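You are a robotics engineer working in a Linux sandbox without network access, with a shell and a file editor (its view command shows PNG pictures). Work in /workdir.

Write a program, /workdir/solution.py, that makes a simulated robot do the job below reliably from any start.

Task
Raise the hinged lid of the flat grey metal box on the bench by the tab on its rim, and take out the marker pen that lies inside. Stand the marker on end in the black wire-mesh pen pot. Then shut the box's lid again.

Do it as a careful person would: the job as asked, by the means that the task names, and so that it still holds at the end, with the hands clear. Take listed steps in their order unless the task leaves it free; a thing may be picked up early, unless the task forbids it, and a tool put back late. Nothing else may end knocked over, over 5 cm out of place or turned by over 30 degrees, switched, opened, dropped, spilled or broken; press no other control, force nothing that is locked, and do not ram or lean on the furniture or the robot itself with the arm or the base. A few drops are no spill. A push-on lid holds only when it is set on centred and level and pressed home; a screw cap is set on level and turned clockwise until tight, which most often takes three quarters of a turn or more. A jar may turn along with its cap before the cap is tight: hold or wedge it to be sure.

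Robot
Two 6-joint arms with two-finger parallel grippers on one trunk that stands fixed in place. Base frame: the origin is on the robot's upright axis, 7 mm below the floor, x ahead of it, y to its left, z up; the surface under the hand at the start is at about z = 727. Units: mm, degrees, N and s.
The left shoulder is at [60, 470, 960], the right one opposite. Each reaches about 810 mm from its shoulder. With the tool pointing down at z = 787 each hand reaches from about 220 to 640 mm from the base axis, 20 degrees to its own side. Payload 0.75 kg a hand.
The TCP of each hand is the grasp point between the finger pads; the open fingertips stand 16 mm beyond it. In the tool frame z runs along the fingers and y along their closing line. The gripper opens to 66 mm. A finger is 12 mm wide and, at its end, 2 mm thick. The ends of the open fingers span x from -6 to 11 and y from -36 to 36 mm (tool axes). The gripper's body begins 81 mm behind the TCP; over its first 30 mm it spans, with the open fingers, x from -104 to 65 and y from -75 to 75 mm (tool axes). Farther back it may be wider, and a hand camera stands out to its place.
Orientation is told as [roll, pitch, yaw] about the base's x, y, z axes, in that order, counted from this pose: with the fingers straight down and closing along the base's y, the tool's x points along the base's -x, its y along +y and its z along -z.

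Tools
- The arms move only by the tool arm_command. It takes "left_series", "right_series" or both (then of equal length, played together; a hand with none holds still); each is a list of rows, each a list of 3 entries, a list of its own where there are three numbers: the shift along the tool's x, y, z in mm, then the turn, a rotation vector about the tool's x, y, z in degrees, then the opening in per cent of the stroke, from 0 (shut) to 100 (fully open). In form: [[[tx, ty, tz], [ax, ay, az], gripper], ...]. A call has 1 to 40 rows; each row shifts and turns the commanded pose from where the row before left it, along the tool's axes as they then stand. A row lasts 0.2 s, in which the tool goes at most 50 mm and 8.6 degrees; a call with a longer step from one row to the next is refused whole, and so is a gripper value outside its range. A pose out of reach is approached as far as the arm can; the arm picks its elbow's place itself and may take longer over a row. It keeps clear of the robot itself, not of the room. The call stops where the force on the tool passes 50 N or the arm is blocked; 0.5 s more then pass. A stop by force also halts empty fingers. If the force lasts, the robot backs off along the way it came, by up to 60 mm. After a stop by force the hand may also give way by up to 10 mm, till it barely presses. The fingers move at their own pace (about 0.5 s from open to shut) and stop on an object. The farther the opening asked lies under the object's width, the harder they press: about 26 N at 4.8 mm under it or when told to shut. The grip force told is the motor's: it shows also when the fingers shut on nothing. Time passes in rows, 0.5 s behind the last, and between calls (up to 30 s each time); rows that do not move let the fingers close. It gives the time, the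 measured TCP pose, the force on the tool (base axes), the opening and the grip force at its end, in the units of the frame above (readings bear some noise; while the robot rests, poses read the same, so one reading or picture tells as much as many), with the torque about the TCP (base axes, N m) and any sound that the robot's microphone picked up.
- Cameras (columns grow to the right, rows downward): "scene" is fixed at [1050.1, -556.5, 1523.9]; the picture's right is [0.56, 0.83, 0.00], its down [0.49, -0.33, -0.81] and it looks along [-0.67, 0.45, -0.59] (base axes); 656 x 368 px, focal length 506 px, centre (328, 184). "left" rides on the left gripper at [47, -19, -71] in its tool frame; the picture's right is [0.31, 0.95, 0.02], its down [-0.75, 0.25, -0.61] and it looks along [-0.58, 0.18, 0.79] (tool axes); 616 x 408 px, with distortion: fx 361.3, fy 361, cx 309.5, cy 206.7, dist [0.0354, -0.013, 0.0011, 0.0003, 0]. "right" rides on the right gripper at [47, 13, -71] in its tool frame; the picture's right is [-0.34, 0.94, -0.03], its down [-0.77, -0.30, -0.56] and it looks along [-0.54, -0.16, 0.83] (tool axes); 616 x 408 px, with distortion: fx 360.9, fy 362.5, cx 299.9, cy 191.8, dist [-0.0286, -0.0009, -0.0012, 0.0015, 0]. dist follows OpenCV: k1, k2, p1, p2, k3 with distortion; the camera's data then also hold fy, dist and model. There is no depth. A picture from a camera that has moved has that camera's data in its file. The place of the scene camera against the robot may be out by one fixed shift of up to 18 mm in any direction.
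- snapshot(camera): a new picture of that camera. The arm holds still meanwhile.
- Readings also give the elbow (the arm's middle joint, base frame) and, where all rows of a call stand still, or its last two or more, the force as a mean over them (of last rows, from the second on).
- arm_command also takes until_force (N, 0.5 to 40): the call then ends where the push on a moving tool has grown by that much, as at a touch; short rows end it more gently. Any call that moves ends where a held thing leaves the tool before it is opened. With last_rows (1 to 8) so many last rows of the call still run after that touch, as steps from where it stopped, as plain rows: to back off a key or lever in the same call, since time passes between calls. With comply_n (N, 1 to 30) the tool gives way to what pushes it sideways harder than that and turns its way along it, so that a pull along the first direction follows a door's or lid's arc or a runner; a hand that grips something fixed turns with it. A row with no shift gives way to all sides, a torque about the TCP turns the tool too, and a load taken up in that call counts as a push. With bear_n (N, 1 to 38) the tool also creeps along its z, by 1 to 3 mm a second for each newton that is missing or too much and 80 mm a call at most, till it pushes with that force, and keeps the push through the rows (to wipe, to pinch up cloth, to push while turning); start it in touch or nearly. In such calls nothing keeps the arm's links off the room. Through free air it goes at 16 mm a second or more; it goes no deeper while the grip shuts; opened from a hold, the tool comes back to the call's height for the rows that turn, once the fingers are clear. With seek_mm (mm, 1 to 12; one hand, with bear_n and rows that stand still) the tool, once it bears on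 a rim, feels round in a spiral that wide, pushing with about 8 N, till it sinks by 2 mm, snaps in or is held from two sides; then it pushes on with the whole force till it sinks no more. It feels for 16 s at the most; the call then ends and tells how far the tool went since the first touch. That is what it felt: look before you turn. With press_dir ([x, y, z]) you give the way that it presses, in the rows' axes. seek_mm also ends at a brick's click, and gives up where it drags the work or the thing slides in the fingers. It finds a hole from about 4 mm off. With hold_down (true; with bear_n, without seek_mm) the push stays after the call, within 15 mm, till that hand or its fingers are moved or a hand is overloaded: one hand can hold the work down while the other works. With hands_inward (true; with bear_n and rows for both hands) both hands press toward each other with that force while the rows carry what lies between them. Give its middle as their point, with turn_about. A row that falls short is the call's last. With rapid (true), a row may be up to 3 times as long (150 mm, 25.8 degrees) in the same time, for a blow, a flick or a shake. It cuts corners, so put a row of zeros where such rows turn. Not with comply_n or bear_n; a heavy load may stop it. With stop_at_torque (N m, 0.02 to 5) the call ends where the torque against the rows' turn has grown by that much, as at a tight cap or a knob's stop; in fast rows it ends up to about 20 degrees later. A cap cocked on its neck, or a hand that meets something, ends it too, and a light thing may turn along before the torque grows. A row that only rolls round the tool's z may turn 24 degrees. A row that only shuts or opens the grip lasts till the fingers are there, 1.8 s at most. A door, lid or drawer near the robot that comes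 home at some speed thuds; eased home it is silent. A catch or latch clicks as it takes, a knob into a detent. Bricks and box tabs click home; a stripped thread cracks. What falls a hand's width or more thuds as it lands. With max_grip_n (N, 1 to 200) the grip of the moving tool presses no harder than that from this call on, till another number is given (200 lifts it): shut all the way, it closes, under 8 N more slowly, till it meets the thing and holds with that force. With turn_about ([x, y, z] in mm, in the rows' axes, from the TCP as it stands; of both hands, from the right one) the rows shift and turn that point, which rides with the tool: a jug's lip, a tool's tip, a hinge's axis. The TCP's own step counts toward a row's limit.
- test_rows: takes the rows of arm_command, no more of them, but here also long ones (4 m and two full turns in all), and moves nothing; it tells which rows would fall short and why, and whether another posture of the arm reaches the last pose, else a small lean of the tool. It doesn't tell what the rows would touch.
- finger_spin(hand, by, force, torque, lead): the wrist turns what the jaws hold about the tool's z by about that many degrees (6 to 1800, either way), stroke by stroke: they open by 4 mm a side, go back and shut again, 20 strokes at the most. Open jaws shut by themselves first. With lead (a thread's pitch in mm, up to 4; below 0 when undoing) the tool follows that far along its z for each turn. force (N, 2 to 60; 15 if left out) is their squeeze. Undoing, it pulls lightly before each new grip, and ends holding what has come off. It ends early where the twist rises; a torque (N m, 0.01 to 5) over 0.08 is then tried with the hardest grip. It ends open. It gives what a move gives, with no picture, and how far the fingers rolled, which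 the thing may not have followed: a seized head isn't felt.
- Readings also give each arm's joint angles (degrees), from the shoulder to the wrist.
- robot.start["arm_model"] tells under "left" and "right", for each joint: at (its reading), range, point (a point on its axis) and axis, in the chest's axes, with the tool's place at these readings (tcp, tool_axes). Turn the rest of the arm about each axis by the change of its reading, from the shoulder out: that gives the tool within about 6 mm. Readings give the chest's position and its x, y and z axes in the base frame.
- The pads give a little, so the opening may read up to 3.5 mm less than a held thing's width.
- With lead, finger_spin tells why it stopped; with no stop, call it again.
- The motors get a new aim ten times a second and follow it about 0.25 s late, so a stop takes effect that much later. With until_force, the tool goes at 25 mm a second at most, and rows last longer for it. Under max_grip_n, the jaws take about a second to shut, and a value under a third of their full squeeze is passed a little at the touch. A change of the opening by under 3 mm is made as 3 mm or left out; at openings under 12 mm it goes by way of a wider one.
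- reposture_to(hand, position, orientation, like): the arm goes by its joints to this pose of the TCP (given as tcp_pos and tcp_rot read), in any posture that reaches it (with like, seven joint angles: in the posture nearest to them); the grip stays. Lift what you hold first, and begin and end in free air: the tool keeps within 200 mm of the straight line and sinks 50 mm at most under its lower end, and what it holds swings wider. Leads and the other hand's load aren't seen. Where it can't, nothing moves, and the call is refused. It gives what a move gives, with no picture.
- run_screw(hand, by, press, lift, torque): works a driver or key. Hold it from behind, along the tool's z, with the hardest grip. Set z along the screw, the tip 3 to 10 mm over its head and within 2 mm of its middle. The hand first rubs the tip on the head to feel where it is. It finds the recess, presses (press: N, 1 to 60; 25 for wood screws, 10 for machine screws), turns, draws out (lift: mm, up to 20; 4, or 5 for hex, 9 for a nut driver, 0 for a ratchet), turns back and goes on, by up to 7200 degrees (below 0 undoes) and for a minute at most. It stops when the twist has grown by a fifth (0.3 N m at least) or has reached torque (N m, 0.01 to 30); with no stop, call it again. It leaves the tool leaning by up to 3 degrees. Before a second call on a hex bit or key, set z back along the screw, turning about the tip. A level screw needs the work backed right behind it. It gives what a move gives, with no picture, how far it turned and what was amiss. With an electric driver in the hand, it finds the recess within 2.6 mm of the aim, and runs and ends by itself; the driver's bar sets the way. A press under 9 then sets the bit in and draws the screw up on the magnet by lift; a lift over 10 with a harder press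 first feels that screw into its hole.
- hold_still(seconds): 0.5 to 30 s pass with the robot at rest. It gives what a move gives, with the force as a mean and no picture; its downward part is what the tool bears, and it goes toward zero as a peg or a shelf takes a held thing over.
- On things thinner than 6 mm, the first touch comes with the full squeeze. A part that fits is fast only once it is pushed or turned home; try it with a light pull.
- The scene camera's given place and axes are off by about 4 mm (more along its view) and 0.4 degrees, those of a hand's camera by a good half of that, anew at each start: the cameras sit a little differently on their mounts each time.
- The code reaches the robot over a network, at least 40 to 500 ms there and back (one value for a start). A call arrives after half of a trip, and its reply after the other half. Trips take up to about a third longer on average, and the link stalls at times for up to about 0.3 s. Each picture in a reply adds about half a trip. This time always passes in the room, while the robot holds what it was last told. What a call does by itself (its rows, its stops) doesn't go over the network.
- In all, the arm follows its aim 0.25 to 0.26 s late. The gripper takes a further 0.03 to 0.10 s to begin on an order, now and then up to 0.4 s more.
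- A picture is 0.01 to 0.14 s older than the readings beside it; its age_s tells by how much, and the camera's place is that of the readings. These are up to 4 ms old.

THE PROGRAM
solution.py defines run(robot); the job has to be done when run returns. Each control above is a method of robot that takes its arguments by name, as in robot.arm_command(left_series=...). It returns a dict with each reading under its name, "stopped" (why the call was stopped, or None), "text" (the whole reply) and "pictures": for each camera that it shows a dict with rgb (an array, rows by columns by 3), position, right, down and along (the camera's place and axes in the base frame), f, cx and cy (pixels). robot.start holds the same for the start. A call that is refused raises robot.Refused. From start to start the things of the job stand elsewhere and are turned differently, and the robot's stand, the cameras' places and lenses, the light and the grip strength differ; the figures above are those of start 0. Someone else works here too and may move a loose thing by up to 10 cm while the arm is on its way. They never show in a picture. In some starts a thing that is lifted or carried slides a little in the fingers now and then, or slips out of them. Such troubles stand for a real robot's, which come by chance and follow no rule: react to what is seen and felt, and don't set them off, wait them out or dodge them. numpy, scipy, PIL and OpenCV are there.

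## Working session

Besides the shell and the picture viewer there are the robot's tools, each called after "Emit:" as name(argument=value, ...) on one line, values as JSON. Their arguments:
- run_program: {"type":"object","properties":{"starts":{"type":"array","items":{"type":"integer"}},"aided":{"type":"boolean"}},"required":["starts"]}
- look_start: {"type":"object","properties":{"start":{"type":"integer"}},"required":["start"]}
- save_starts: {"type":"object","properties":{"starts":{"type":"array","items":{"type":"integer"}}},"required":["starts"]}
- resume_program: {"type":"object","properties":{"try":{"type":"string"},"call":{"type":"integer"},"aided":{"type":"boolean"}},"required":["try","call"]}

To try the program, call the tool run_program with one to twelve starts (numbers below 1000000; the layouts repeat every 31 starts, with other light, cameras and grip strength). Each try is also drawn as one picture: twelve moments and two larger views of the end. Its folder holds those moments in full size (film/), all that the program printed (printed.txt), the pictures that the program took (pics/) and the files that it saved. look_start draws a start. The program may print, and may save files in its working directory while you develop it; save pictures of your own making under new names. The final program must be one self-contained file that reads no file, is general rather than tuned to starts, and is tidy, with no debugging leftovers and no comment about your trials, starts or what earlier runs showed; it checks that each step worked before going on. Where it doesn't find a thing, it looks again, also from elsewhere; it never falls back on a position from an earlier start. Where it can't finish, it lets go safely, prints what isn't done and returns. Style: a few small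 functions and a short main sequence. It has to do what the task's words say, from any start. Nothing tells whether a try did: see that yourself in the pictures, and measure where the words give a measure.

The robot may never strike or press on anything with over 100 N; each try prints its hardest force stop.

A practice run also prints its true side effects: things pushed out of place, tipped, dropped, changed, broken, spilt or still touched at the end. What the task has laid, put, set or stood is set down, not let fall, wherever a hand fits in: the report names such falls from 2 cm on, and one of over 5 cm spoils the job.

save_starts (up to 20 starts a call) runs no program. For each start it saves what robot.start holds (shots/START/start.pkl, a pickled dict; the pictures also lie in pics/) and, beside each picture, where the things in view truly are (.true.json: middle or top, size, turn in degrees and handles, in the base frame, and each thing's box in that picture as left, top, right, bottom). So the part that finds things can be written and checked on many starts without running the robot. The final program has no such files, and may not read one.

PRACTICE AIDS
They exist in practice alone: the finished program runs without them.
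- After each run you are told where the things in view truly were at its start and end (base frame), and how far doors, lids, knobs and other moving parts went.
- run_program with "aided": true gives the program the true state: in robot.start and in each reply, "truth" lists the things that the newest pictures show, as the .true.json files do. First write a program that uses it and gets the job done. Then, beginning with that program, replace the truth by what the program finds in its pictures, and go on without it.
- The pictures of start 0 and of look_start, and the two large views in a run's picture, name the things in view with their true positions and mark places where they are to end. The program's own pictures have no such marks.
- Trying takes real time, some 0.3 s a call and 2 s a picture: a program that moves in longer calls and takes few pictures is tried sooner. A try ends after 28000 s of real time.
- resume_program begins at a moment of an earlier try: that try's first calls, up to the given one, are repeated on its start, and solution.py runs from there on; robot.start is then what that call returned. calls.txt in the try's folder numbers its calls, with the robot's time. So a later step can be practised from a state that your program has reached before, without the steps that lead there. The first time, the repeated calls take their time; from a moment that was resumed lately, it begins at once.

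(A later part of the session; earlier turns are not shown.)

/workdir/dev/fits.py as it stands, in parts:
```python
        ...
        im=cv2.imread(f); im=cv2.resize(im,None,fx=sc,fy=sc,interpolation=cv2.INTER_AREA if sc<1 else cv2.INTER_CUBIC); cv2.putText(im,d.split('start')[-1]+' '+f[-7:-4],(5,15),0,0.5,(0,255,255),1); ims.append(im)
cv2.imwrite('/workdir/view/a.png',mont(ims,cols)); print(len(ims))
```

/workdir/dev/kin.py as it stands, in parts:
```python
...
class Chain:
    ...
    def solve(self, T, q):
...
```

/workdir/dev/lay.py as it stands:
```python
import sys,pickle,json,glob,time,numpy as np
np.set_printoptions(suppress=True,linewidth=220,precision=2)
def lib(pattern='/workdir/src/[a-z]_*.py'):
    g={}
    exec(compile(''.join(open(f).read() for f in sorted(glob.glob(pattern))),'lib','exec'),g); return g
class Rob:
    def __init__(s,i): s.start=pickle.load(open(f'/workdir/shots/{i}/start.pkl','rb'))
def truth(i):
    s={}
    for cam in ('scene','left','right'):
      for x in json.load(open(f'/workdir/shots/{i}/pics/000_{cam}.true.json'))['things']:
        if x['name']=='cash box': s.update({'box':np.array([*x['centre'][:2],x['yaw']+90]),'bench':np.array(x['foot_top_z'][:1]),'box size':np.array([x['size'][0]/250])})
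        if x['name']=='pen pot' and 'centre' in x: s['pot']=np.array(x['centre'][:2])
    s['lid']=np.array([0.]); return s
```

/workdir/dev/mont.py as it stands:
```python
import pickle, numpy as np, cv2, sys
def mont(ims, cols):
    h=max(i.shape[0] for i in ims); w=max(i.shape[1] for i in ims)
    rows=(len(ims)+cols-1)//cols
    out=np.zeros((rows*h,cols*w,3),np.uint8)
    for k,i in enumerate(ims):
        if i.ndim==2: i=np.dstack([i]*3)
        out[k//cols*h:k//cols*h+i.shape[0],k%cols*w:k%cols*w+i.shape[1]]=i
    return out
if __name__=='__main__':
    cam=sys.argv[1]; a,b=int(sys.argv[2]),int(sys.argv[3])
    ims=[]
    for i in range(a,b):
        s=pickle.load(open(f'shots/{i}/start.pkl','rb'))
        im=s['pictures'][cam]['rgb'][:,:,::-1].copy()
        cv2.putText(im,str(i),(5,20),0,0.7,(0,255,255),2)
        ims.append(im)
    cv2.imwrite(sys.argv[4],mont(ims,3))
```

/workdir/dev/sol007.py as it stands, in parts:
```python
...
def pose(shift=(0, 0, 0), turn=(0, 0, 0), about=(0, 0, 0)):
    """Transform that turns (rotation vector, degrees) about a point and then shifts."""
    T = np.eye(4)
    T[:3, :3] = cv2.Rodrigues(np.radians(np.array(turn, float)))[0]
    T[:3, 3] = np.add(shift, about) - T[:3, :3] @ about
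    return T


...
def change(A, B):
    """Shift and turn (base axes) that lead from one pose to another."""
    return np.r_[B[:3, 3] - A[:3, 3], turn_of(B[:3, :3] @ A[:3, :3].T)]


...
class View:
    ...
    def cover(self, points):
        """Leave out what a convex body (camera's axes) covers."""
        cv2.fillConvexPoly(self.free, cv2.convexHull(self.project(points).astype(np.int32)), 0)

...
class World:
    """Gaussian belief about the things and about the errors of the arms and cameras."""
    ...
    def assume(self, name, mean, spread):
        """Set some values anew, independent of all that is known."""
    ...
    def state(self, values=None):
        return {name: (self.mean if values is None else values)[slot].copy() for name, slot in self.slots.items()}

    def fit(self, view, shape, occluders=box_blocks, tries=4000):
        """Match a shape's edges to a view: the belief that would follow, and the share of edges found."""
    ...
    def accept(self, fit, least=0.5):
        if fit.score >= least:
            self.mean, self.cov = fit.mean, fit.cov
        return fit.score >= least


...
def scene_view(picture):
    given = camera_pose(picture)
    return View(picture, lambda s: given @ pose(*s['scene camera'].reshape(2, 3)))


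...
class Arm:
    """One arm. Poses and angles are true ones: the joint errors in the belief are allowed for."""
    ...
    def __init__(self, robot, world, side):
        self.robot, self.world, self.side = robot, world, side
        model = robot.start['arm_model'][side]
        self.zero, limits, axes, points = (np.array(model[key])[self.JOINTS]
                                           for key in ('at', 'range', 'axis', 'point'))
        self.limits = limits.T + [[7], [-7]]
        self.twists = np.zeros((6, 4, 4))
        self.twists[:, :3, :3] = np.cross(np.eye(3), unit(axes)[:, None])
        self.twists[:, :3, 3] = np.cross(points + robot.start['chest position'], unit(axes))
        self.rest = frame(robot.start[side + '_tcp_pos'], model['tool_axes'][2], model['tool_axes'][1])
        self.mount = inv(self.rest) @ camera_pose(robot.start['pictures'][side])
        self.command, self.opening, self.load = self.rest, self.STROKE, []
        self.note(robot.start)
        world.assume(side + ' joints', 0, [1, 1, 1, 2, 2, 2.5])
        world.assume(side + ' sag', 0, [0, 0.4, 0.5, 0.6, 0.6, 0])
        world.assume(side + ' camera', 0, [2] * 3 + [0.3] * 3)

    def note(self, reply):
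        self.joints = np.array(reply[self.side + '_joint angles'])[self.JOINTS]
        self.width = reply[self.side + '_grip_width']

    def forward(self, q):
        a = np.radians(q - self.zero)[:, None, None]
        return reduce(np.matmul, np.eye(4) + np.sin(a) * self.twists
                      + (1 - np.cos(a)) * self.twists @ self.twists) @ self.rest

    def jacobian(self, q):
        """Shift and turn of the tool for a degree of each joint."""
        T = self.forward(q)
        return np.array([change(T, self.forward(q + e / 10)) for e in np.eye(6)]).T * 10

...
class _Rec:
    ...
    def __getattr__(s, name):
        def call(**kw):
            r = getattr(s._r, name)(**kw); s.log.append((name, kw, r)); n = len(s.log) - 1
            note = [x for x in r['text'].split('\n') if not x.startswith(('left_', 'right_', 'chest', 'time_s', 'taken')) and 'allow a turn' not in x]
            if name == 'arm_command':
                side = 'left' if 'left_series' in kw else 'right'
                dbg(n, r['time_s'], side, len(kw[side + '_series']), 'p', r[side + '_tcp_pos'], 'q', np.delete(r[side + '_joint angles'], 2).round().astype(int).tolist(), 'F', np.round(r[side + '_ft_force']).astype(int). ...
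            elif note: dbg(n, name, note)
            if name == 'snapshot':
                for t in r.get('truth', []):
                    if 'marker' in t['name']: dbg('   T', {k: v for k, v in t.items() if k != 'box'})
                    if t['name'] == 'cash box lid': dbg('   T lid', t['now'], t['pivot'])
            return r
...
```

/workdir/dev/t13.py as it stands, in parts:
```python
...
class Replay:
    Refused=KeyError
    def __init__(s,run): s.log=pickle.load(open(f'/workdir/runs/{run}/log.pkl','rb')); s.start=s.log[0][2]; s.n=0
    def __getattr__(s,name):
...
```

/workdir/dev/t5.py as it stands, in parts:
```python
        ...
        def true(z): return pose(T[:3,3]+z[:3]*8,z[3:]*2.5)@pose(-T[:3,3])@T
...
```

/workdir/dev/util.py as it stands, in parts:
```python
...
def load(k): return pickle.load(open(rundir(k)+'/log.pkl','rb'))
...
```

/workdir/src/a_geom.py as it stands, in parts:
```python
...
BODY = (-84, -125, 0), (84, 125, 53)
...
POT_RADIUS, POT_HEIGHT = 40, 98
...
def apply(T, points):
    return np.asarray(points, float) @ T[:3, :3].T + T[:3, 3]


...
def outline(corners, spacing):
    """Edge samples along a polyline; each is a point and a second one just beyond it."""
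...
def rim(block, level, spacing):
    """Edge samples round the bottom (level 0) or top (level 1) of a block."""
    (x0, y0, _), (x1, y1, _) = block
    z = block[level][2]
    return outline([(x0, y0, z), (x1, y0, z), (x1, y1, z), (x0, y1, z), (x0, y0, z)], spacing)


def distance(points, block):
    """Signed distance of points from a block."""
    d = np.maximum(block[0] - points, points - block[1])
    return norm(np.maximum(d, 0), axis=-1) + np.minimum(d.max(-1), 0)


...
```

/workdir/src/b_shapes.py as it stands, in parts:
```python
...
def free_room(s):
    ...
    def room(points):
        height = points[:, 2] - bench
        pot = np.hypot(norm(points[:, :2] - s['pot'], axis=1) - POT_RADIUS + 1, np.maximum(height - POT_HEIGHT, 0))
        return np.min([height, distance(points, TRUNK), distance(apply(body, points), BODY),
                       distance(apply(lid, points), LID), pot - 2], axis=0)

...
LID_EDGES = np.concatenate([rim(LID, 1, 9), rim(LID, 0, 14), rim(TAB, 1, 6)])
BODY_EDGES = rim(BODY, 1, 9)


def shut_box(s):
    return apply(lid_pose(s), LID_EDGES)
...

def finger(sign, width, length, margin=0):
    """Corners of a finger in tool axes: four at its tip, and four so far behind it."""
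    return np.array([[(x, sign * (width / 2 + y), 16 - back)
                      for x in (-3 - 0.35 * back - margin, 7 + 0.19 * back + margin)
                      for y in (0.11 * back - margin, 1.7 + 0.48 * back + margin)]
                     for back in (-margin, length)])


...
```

```bash
cd /workdir && cat > dev/t12.py <<'EOF'
from lay import *
from scipy.spatial.transform import Rotation as Rot
globals().update(lib())
def ik(L,T,q):
    for _ in range(4): q=q+np.linalg.solve(L.jacobian(q),change(L.forward(q),T))
    return q
run=sys.argv[1]; a,b=map(int,sys.argv[2:4]); side=sys.argv[4] if len(sys.argv)>4 else 'left'
log=pickle.load(open(f'/workdir/runs/{run}/log.pkl','rb'))
class R: start=log[0][2]
w=World(); L=Arm(R,w,side); C=L.rest; q0=c0=L.joints
for n,(name,kw,r) in enumerate(log):
    if side+'_series' not in kw: continue
    for sh,tu,g in kw[side+'_series']: C=C@pose(sh,tu)
    L.note(r); q=L.joints; J=L.jacobian(q)[:3]
    q=q+J.T@np.linalg.solve(J@J.T+1*np.eye(3),r[side+'_tcp_pos']-L.forward(q)[:3,3])
    c=ik(L,C,q)
    if a<=n<=b: print(n,'cmd',(c-c0).round(2),'moved',(q-q0).round(2),'lead',(c-q).round(2),'dp',(C[:3,3]-r[side+'_tcp_pos']).round(1), 'tau',(L.jacobian(q).T@np.r_[np.array(r[side+'_ft_force'])*57.3/1000,r[side+'_wrist_torque']]).round(1))
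    q0=q;c0=c
EOF
cd dev; python3 t12.py 007_start0 41 60; python3 t12.py 007_start3 46 58
```

```text
41 cmd [-20.98  53.96 -69.21  39.91  16.02 120.4 ] moved [-20.54  54.04 -68.62  39.91  15.76 120.2 ] lead [-0.01  0.65 -0.78 -0.15  0.13  0.28] dp [ 1.3 -0.2 -2.9] tau [ 4.4  1.7  4.3 -0.4  6.1 -0. ]
43 cmd [ 0.32 -2.71  9.36  1.11 -5.33 -6.15] moved [ 0.   -0.04  8.08  1.31 -4.89 -5.7 ] lead [ 0.31 -2.02  0.51 -0.35 -0.3  -0.16] dp [-2.5 -1.5 18.5] tau [-5.4 -0.7 -4.7  0.1 -6.5 -0. ]
44 cmd [ 0.2  -0.6   0.14 -0.51 -0.04  0.39] moved [ 0.17  0.01  0.08 -0.5  -0.03  0.5 ] lead [ 0.34 -2.62  0.57 -0.35 -0.31 -0.28] dp [-3.1 -1.6 24.8] tau [-1.9  4.1  1.  -0.9 -2.   0. ]
45 cmd [-0.    0.   -0.05  0.   -0.06 -0.5 ] moved [ 0.04 -0.02  0.01 -0.01  0.03  0.  ] lead [ 0.3  -2.61  0.51 -0.34 -0.39 -0.78] dp [-2.4 -1.4 25.1] tau [-0.6  5.   3.  -1.2  0.3  0.1]
46 cmd [-0.47  0.   -0.06 -0.01 -0.05 -0.48] moved [-0.16 -0.18 -0.11  0.01 -0.12 -0.9 ] lead [-0.01 -2.42  0.56 -0.36 -0.33 -0.36] dp [-0.4  1.5 22.7] tau [-4.3  1.5 -3.1 -0.2 -5.7  0. ]
48 cmd [ 0.52 -1.56  6.24  1.47 -2.99 -2.96] moved [ 0.12 -1.18  5.47  1.51 -2.55 -3.2 ] lead [ 0.39 -2.8   1.33 -0.41 -0.76 -0.13] dp [-3.1 -1.5 21.9] tau [-5.9  0.7 -4.6  0.1 -6.7  0. ]
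49 cmd [ 0.24 -0.    0.35 -0.56 -0.45  0.67] moved [ 0.37 -0.37  0.94 -0.52 -0.67  0.6 ] lead [ 0.26 -2.43  0.74 -0.44 -0.55 -0.06] dp [-1.5 -0.9 21.3] tau [-5.1  0.9 -4.   0.2 -5.9  0. ]
50 cmd [-0.54 -0.   -1.54 -0.06  1.   -0.5 ] moved [-0.24 -0.27 -1.01 -0.18  0.64 -0.2 ] lead [-0.04 -2.16  0.21 -0.32 -0.19 -0.36] dp [ 0.3  1.3 21.8] tau [ 1.1  4.4  3.2 -1.   1.   0. ]
51 cmd [ 0.3   0.    0.94  0.58 -0.45 -0.17] moved [ 0.16  0.16  0.2  -0.01 -0.25 -0.1 ] lead [ 0.1  -2.32  0.95  0.28 -0.39 -0.43] dp [-2.  -0.4 20.6] tau [-4.8  0.2 -4.   0.  -5.5 -0. ]
53 cmd [-0.  0. -0.  0.  0. -0.] moved [ 0.01  0.01  0.01  0.4   0.01 -0.1 ] lead [ 0.09 -2.33  0.94 -0.12 -0.4  -0.33] dp [-1.6  0.4 19.8] tau [-4.9 -0.1 -4.2  0.1 -5.6 -0. ]
54 cmd [ 16.63 -30.76  51.04 -21.63 -44.88  -8.55] moved [ 16.42 -31.58  51.52 -20.91 -44.54  -9.6 ] lead [ 0.3  -1.51  0.45 -0.84 -0.73  0.72] dp [-1.2  0.1 12.6] tau [-1.6  1.6 -3.6  0.2 -2.2  0.1]
56 cmd [ 16.85   3.79  30.4   -8.25 -62.33  -5.65] moved [ 16.97   1.32  30.59  -9.09 -62.5   -4.8 ] lead [ 0.18  0.95  0.26  0.   -0.56 -0.13] dp [-1.8  1.1 -8.4] tau [ 0.7 -3.  -3.1 -0.3 -0.9  0. ]
58 cmd [  3.84  14.28   1.05  -2.58 -18.14 -22.56] moved [  4.01  14.58   1.69  -2.8  -18.81 -22.4 ] lead [ 0.01  0.65 -0.38  0.23  0.11 -0.28] dp [ 0.6 -0.2 -4.3] tau [ 0.1 -2.2  1.6  0.4 -1.   0.1]
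59 cmd [  1.11   0.95  -3.43   6.34  11.31 -22.57] moved [  0.9    0.85  -3.37   5.8   10.92 -22.1 ] lead [ 0.22  0.75 -0.43  0.77  0.5  -0.76] dp [-0.9  0.2 -6.3] tau [-0.2 -2.   2.3  0.4 -0.7 -0. ]
60 cmd [ 0.  0. -0.  0. -0. -0.] moved [-0.04 -0.01 -0.09  0.01  0.39 -0.3 ] lead [ 0.26  0.75 -0.34  0.76  0.1  -0.46] dp [-0.9  0.3 -5.6] tau [-0.4 -1.4  2.3  0.4 -0.6 -0. ]
46 cmd [-24.14  38.88 -40.44  42.67  -1.77 108.26] moved [-23.72  38.81 -39.07  42.92  -1.98 107.7 ] lead [-0.13  0.82 -1.16 -0.15 -0.07  0.39] dp [ 4.5 -0.5 -1.6] tau [ 3.3  0.8  4.7 -1.   4.7 -0.1]
48 cmd [ 0.42  1.4   5.02  2.09 -3.5  -5.08] moved [ 0.07  1.83  3.35  2.08 -2.97 -4.5 ] lead [ 0.23  0.39  0.52 -0.14 -0.6  -0.19] dp [-1.1 -1.  -7.5] tau [-1.3 -3.2 -2.4  0.6 -0.4 -0. ]
49 cmd [ 0.02 -1.87  0.04 -0.4  -0.37  0.28] moved [ 0.08  0.14  0.2  -0.06 -0.5   0.2 ] lead [ 0.17 -1.62  0.37 -0.48 -0.47 -0.11] dp [-0.5 -0.  13.5] tau [-1.8  0.8 -1.5  0.2 -1.8  0. ]
50 cmd [ 0.02 -0.5  -0.99 -0.23  0.06 -0.28] moved [-0.01  0.01 -0.36 -0.31 -0.02 -0.3 ] lead [ 0.2  -2.12 -0.27 -0.4  -0.39 -0.09] dp [ 0.5 -1.3 23. ] tau [-0.3  3.9  2.1 -0.8 -0.2  0. ]
51 cmd [ 0.02 -0.14  0.93  0.32  0.52  0.5 ] moved [ 0.   -0.23  0.51  0.29 -0.03 -0.2 ] lead [ 0.22 -2.03  0.16 -0.37  0.15  0.61] dp [-2.6 -0.6 19.2] tau [-3.7  1.5 -4.1  0.3 -5.  -0.1]
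53 cmd [ 0.35  0.59  2.69  1.64 -2.24 -3.03] moved [ 0.35 -0.18  2.52  1.29 -1.85 -2.2 ] lead [ 0.21 -1.25  0.33 -0.03 -0.23 -0.22] dp [-1.6 -1.2 10.9] tau [-3.6 -0.9 -4.1  0.6 -3.3 -0.1]
54 cmd [-0.24  0.8  -0.87 -0.4  -0.01  0.13] moved [-0.04  0.02 -0.11  0.01 -0.02 -0.2 ] lead [ 0.01 -0.47 -0.42 -0.44 -0.23  0.11] dp [ 2.2 -0.1  6.5] tau [ 2.8  1.9  4.1 -1.   2.8 -0. ]
55 cmd [ 0.16  0.8  -0.08 -0.19 -0.03  0.37] moved [ 0.    0.01  0.01 -0.02 -0.41 -0.  ] lead [ 0.17  0.33 -0.51 -0.61  0.14  0.48] dp [-0.1 -1.  -1.7] tau [-0.4 -1.1 -0.1  0.1  0.7  0.1]
56 cmd [-0.24  0.44 -0.05 -0.18  0.55  0.19] moved [ 0.03  0.26 -0.05 -0.11  0.41  0.5 ] lead [-0.1   0.5  -0.5  -0.68  0.28  0.17] dp [ 1.4  1.4 -3.8] tau [ 3.4  0.1  3.5 -0.4  3.2 -0. ]
58 cmd [ 0. -0.  0. -0. -0.  0.] moved [-0.06  0.1  -0.03 -0.18  0.18  0.  ] lead [-0.04  0.4  -0.47 -0.5   0.1   0.17] dp [ 1.5  0.6 -2.5] tau [ 2.7 -0.4  3.4 -0.4  3.3  0.1]
```

```bash
cd /workdir && cat > dev/t14.py <<'EOF'
from lay import *
globals().update(lib())
def ik(L,T,q):
    for _ in range(5): q=q+np.linalg.lstsq(L.jacobian(q),change(L.forward(q),T),rcond=1e-3)[0]
    return q
D=[]
for k,run in enumerate(sorted(glob.glob('/workdir/runs/'+sys.argv[1]))):
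  log=pickle.load(open(f'{run}/log.pkl','rb'))
  class R: start=log[0][2]
  for side in ('left','right'):
    w=World(); L=Arm(R,w,side); C=L.rest
    for n,(name,kw,r) in enumerate(log):
        if side+'_series' not in kw: continue
        Cs=[C]
        for sh,tu,g in kw[side+'_series']: C=C@pose(sh,tu); Cs.append(C)
        L.note(r); q=L.joints
        if r['stopped']: C=L.forward(q); continue
        c=[ik(L,C,q)]
        for T in Cs[-2::-1]: c.append(ik(L,T,c[-1]))
        c=np.array(c); d=c[0]-c
        sg=np.where((d.min(0)>-.05)&(d.max(0)>4),1,np.where((d.max(0)<.05)&(d.min(0)<-4),-1,0))
        D.append((k,q,c[0]-q,sg,L.jacobian(q)[2],side))
for j in range(6):
    for s in (-1,1):
        X=[d for d in D if d[3][j]==s]; y=np.array([d[2][j] for d in X])
        A=np.array([[1,d[4][j]]+([np.sin(np.radians(d[1][1]))] if j==1 else []) for d in X])
        co=np.linalg.lstsq(A,y,rcond=None)[0]
        print('q',j+1,s,len(X),'mean %.2f sd %.2f'%(y.mean(),y.std()),co,'res %.2f'%(y-A@co).std(), 'by run',np.array([np.mean([e for e,d in zip(y-A@co,X) if d[0]==k] or [0]) for k in range(k+1)]))
        if j==1 and len(sys.argv)>2:
            for d in sorted(X,key=lambda d:d[4][j]): print('    ',d[0],d[5],d[1][1:3],d[4][j].round(1),d[2][j].round(2))
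EOF
cd dev; python3 t14.py '00[5-7]*' v
```

```text
Traceback (most recent call last):
  File "/workdir/dev/t14.py", line 9, in <module>
    class R: start=log[0][2]
  File "/workdir/dev/t14.py", line 9, in R
    class R: start=log[0][2]
                   ~~~~~~^^^
IndexError: tuple index out of range
```

```bash
cd /workdir/dev; python3 t14.py '00[6-7]*' v
```

```text
q 1 -1 24 mean 0.04 sd 0.41 [0.04 0.  ] res 0.41 by run [ 0.06  0.04 -0.06]
q 1 1 18 mean 0.17 sd 0.12 [0.17 0.  ] res 0.12 by run [-0.1   0.04 -0.01]
q 2 -1 24 mean -1.03 sd 0.48 [-1.37 -0.06 -1.67] res 0.25 by run [-0.18 -0.01  0.07]
     1 left [20.3 93.7] -9.9 -1.55
     2 left [ 19.6 102.9] -9.7 -1.44
     0 left [ 18.7 117.7] -9.3 -1.24
     2 left [ 26.6 118.2] -9.0 -1.62
     1 left [ 21.8 124.5] -9.0 -1.32
     1 left [ 23.2 126.4] -8.5 -1.06
     0 left [19.2 86.5] -8.2 -1.58
     1 left [13.1 76.4] -7.8 -0.84
     1 left [13.5 76.7] -7.6 -1.23
     1 left [  9.  102.5] -7.6 -1.3
     2 left [ 11.6 100.2] -7.4 -1.24
     2 right [21.9 76.7] -7.3 -1.58
     1 left [-1.6 97.5] -7.0 -0.77
     1 right [16.8 80.8] -6.9 -1.6
     2 left [-0.3 96. ] -6.7 -0.79
     2 right [  7.6 112.5] -6.3 -1.34
     1 right [ -2.5 122.2] -5.7 -0.96
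     1 left [-20.9  95.7] -5.3 -0.43
     1 right [-20.3  95.1] -5.2 -0.66
     0 right [-20.2  95.2] -5.1 -0.9
     1 right [-20.3  95. ] -5.1 -0.8
     2 right [-20.8  95.4] -5.1 -0.3
     2 right [-21.4  96.4] -5.0 0.29
     2 left [-20.5  95.1] -5.0 -0.45
q 2 1 25 mean 0.77 sd 0.21 [ 0.77 -0.02 -0.34] res 0.20 by run [ 0.1   0.01 -0.04]
     1 left [53.7 28.5] -11.1 0.68
     1 left [51.8 41.7] -11.0 0.53
     1 left [38.6 64.1] -10.7 0.95
     2 left [39.4 58.3] -10.4 0.83
     2 left [41.4 63.6] -10.4 0.66
     2 left [32.8 78.3] -10.1 0.67
     1 left [20.1 93.3] -10.0 0.81
     1 right [38.3 72.9] -9.2 0.47
     2 left [ 26.4 117.2] -9.0 0.61
     1 left [ 21.6 124.3] -9.0 0.94
     2 left [ 37.8 114.5] -8.8 0.52
     2 right [38.5 74.4] -8.7 0.52
     2 left [ 26.  116.3] -8.7 0.86
     1 left [ 36.2 126. ] -8.7 0.62
     0 left [ 35.4 125.6] -8.7 1.1
     0 left [ 21.7 128.1] -8.6 0.94
     1 right [18.3 74.7] -8.6 0.73
     1 left [ 23.5 128.4] -8.5 0.91
     1 left [ 36.  124.7] -8.5 1.18
     2 right [17.3 78.8] -8.3 1.26
     0 left [26.7 51.2] -8.0 0.57
     1 left [-0.3 97.1] -7.5 0.72
     2 left [ 0.6 97.3] -7.1 0.75
     2 right [39.6 87. ] -6.7 0.6
     1 right [ 30.2 101.1] -6.1 0.74
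q 3 -1 19 mean -0.73 sd 0.68 [-0.66  0.01] res 0.68 by run [ 0.21  0.15 -0.34]
q 3 1 22 mean 0.37 sd 0.37 [0.72 0.06] res 0.37 by run [-0.01  0.14 -0.15]
q 4 -1 20 mean -0.45 sd 0.51 [-0.43 -0.1 ] res 0.50 by run [ 0.07 -0.12  0.08]
q 4 1 21 mean 0.16 sd 0.36 [ 0.22 -0.07] res 0.36 by run [-0.08  0.02 -0.03]
q 5 -1 22 mean -0.36 sd 0.20 [-0.27  0.06] res 0.19 by run [ 0.05 -0.06  0.06]
q 5 1 23 mean 0.27 sd 0.31 [0.3  0.04] res 0.30 by run [ 0.08 -0.07  0.09]
q 6 -1 26 mean -0.05 sd 0.40 [-0.03 16.79] res 0.40 by run [ 0.38 -0.11  0.08]
q 6 1 22 mean 0.40 sd 0.42 [ 0.42 56.85] res 0.39 by run [ 0.22 -0.05 -0.02]
```

```bash
cd /workdir/dev && cat > t15.py <<'EOF'
from lay import *
import cv2
from mont import mont
ims=[]
for i in range(40):
    s=Rob(i).start
    T=json.load(open(f'/workdir/shots/{i}/pics/000_scene.true.json'))['things']
    p=[x for x in T if x['name']=='pen pot' and 'box' in x]; c=[x for x in T if x['name']=='craft case']
    if p and c and i<31: print(i,(np.array(c[0]['centre'])-p[0]['centre'])[:2].astype(int),end='; ')
    if not p: print('nopot',i); continue
    l,t,r,b=p[0]['box']; im=cv2.getRectSubPix(s['pictures']['scene']['rgb'][:,:,::-1].copy(),(80,80),((l+r)/2,(t+b)/2))
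    im=cv2.resize((255*(im/255.)**.7).astype(np.uint8),None,fx=2.2,fy=2.2,interpolation=cv2.INTER_CUBIC); cv2.putText(im,str(i),(2,14),0,.5,(0,255,255)); ims.append(im)
cv2.imwrite('/workdir/view/a.png',mont(ims,10))
EOF
python3 t15.py
```

```text
0 [ 103 -168]; 1 [ 109 -206]; 2 [ 153 -120]; 3 [  25 -208]; 4 [  34 -210]; 5 [  99 -128]; 6 [  15 -204]; 7 [  58 -177]; 9 [ 247 -252]; 10 [ 143 -102]; 11 [  57 -179]; 13 [  65 -172]; 16 [ 165 -117]; 17 [ 108 -134]; 18 [ 113 -162]; 19 [ 119 -150]; 20 [ 152 -147]; 22 [  83 -145]; 23 [ 213 -147]; 24 [158 -60]; 25 [ 162 -181]; 26 [ 107 -291]; 27 [123 -41]; 28 [ 132 -147]; 29 [ 180 -109]; 
```

View /workdir/view/a.png

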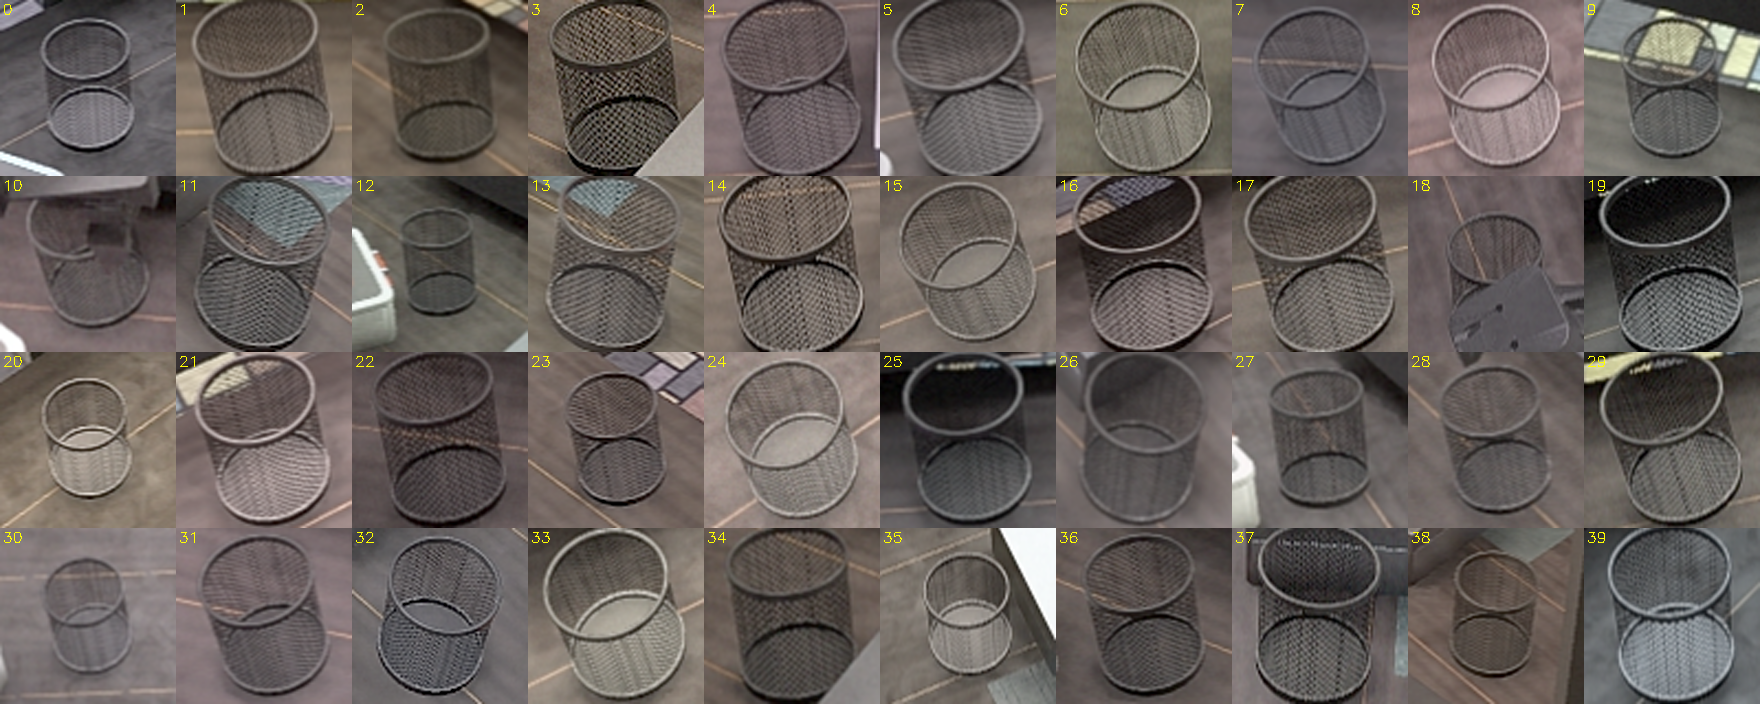

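```bash
cd /workdir && python3 - <<'EOF'
p='/workdir/src/b_shapes.py'; t=open(p).read()
t=t.replace('''BODY_EDGES = rim(BODY, 1, 9)
''','''BODY_EDGES = rim(BODY, 1, 9)
POT_EDGES = np.concatenate([ring(POT_RADIUS, POT_HEIGHT - 2), ring(POT_RADIUS - 4, POT_HEIGHT - 2),
                            ring(POT_RADIUS - 1, 2)])
''').replace('''def finger(sign''','''def pot(s):
    return POT_EDGES + np.r_[s['pot'], s['bench']]


def finger(sign''',1).replace("pot = np.hypot","wall = np.hypot").replace("pot - 2]","wall - 2]")
open(p,'w').write(t)
p='/workdir/src/a_geom.py'; t=open(p).read()
t=t.replace('''def distance(''','''def ring(radius, height):
    return outline([(radius * np.cos(a), radius * np.sin(a), height) for a in np.linspace(0, 2 * np.pi, 40)], 9)


def distance(''',1)
open(p,'w').write(t)
EOF
cd dev; cat > t16.py <<'EOF'
from lay import *
globals().update(lib())
from copy import deepcopy
for i in range(40):
    r=Rob(i); w=World(); t=truth(i)
    w.assume('scene camera', 0, [10] * 3 + [0.5] * 3)
    w.assume('bench', 722, [12]); w.assume('box size', 1, [0.06]); w.assume('lid', 0, [0.01]); w.assume('box', (410, 0, 0), [80, 130, 15]); w.assume('pot',(330,-220),[80,130])
    v=scene_view(r.start['pictures']['scene'])
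    f=w.fit(v, shut_box, tries=20000); w.accept(f,.4)
    g=w.fit(v,pot); s=w.state(g.mean)
    v.spread={}; v.cover(apply(inv(v.camera(s)),pot(s)[:,0])); h=w.fit(v,pot)
    print(i,'%.2f %.2f'%(f.score,g.score),(s['pot']-t['pot']-(s['box']-t['box'])[:2]).round(),'false %.2f'%h.score,end=' | ' if i%3<2 else '\n')
EOF
python3 t16.py
```

```text
0 0.77 0.69 [-1. -6.] false 0.24 | 1 0.88 0.65 [-0. -4.] false 0.09 | 2 0.88 0.55 [5. 9.] false 0.30
3 0.89 0.59 [ 2. -2.] false 0.18 | 4 0.88 0.61 [ 0. -3.] false 0.12 | 5 0.79 0.65 [ 1. -5.] false 0.25
6 0.86 0.66 [ 2. -3.] false 0.07 | 7 0.87 0.56 [-1. -3.] false 0.36 | 8 0.87 0.70 [ 1. -2.] false 0.19
9 0.90 0.36 [-3. -5.] false 0.27 | 10 0.99 0.29 [-1. -2.] false 0.21 | 11 0.70 0.55 [-3.  2.] false 0.24
12 0.78 0.40 [81. 97.] false 0.47 | 13 0.64 0.53 [-3.  1.] false 0.16 | 14 0.91 0.63 [ 1. -4.] false 0.26
15 0.78 0.63 [ 1. -6.] false 0.33 | 16 0.81 0.68 [-1. -4.] false 0.27 | 17 0.80 0.65 [3. 4.] false 0.16
18 0.86 0.37 [-4.  1.] false 0.28 | 19 0.80 0.75 [ 2. -1.] false 0.41 | 20 0.78 0.62 [ 0. -3.] false 0.35
21 0.78 0.64 [-1. -4.] false 0.02 | 22 0.90 0.66 [4. 4.] false 0.26 | 23 0.82 0.61 [-0.  7.] false 0.16
24 0.75 0.64 [ 2. -6.] false 0.22 | 25 0.99 0.62 [4. 4.] false 0.32 | 26 0.60 0.56 [-1. -0.] false 0.18
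27 0.90 0.64 [ 3. 13.] false 0.27 | 28 0.91 0.54 [-3. -5.] false 0.19 | 29 0.87 0.56 [-2. -4.] false 0.19
30 0.83 0.52 [ 1. -1.] false 0.19 | 31 0.94 0.54 [ 1. -4.] false 0.25 | 32 0.62 0.59 [-1. -2.] false 0.28
33 0.76 0.66 [1. 6.] false 0.17 | 34 0.88 0.61 [-1. -4.] false 0.20 | 35 0.81 0.65 [ 0. -2.] false 0.24
36 0.85 0.60 [1. 5.] false 0.29 | 37 0.80 0.60 [-1. -2.] false 0.02 | 38 0.54 0.55 [-4.  4.] false 0.20
39 0.77 0.66 [ 0. -2.] false 0.27 | 
```

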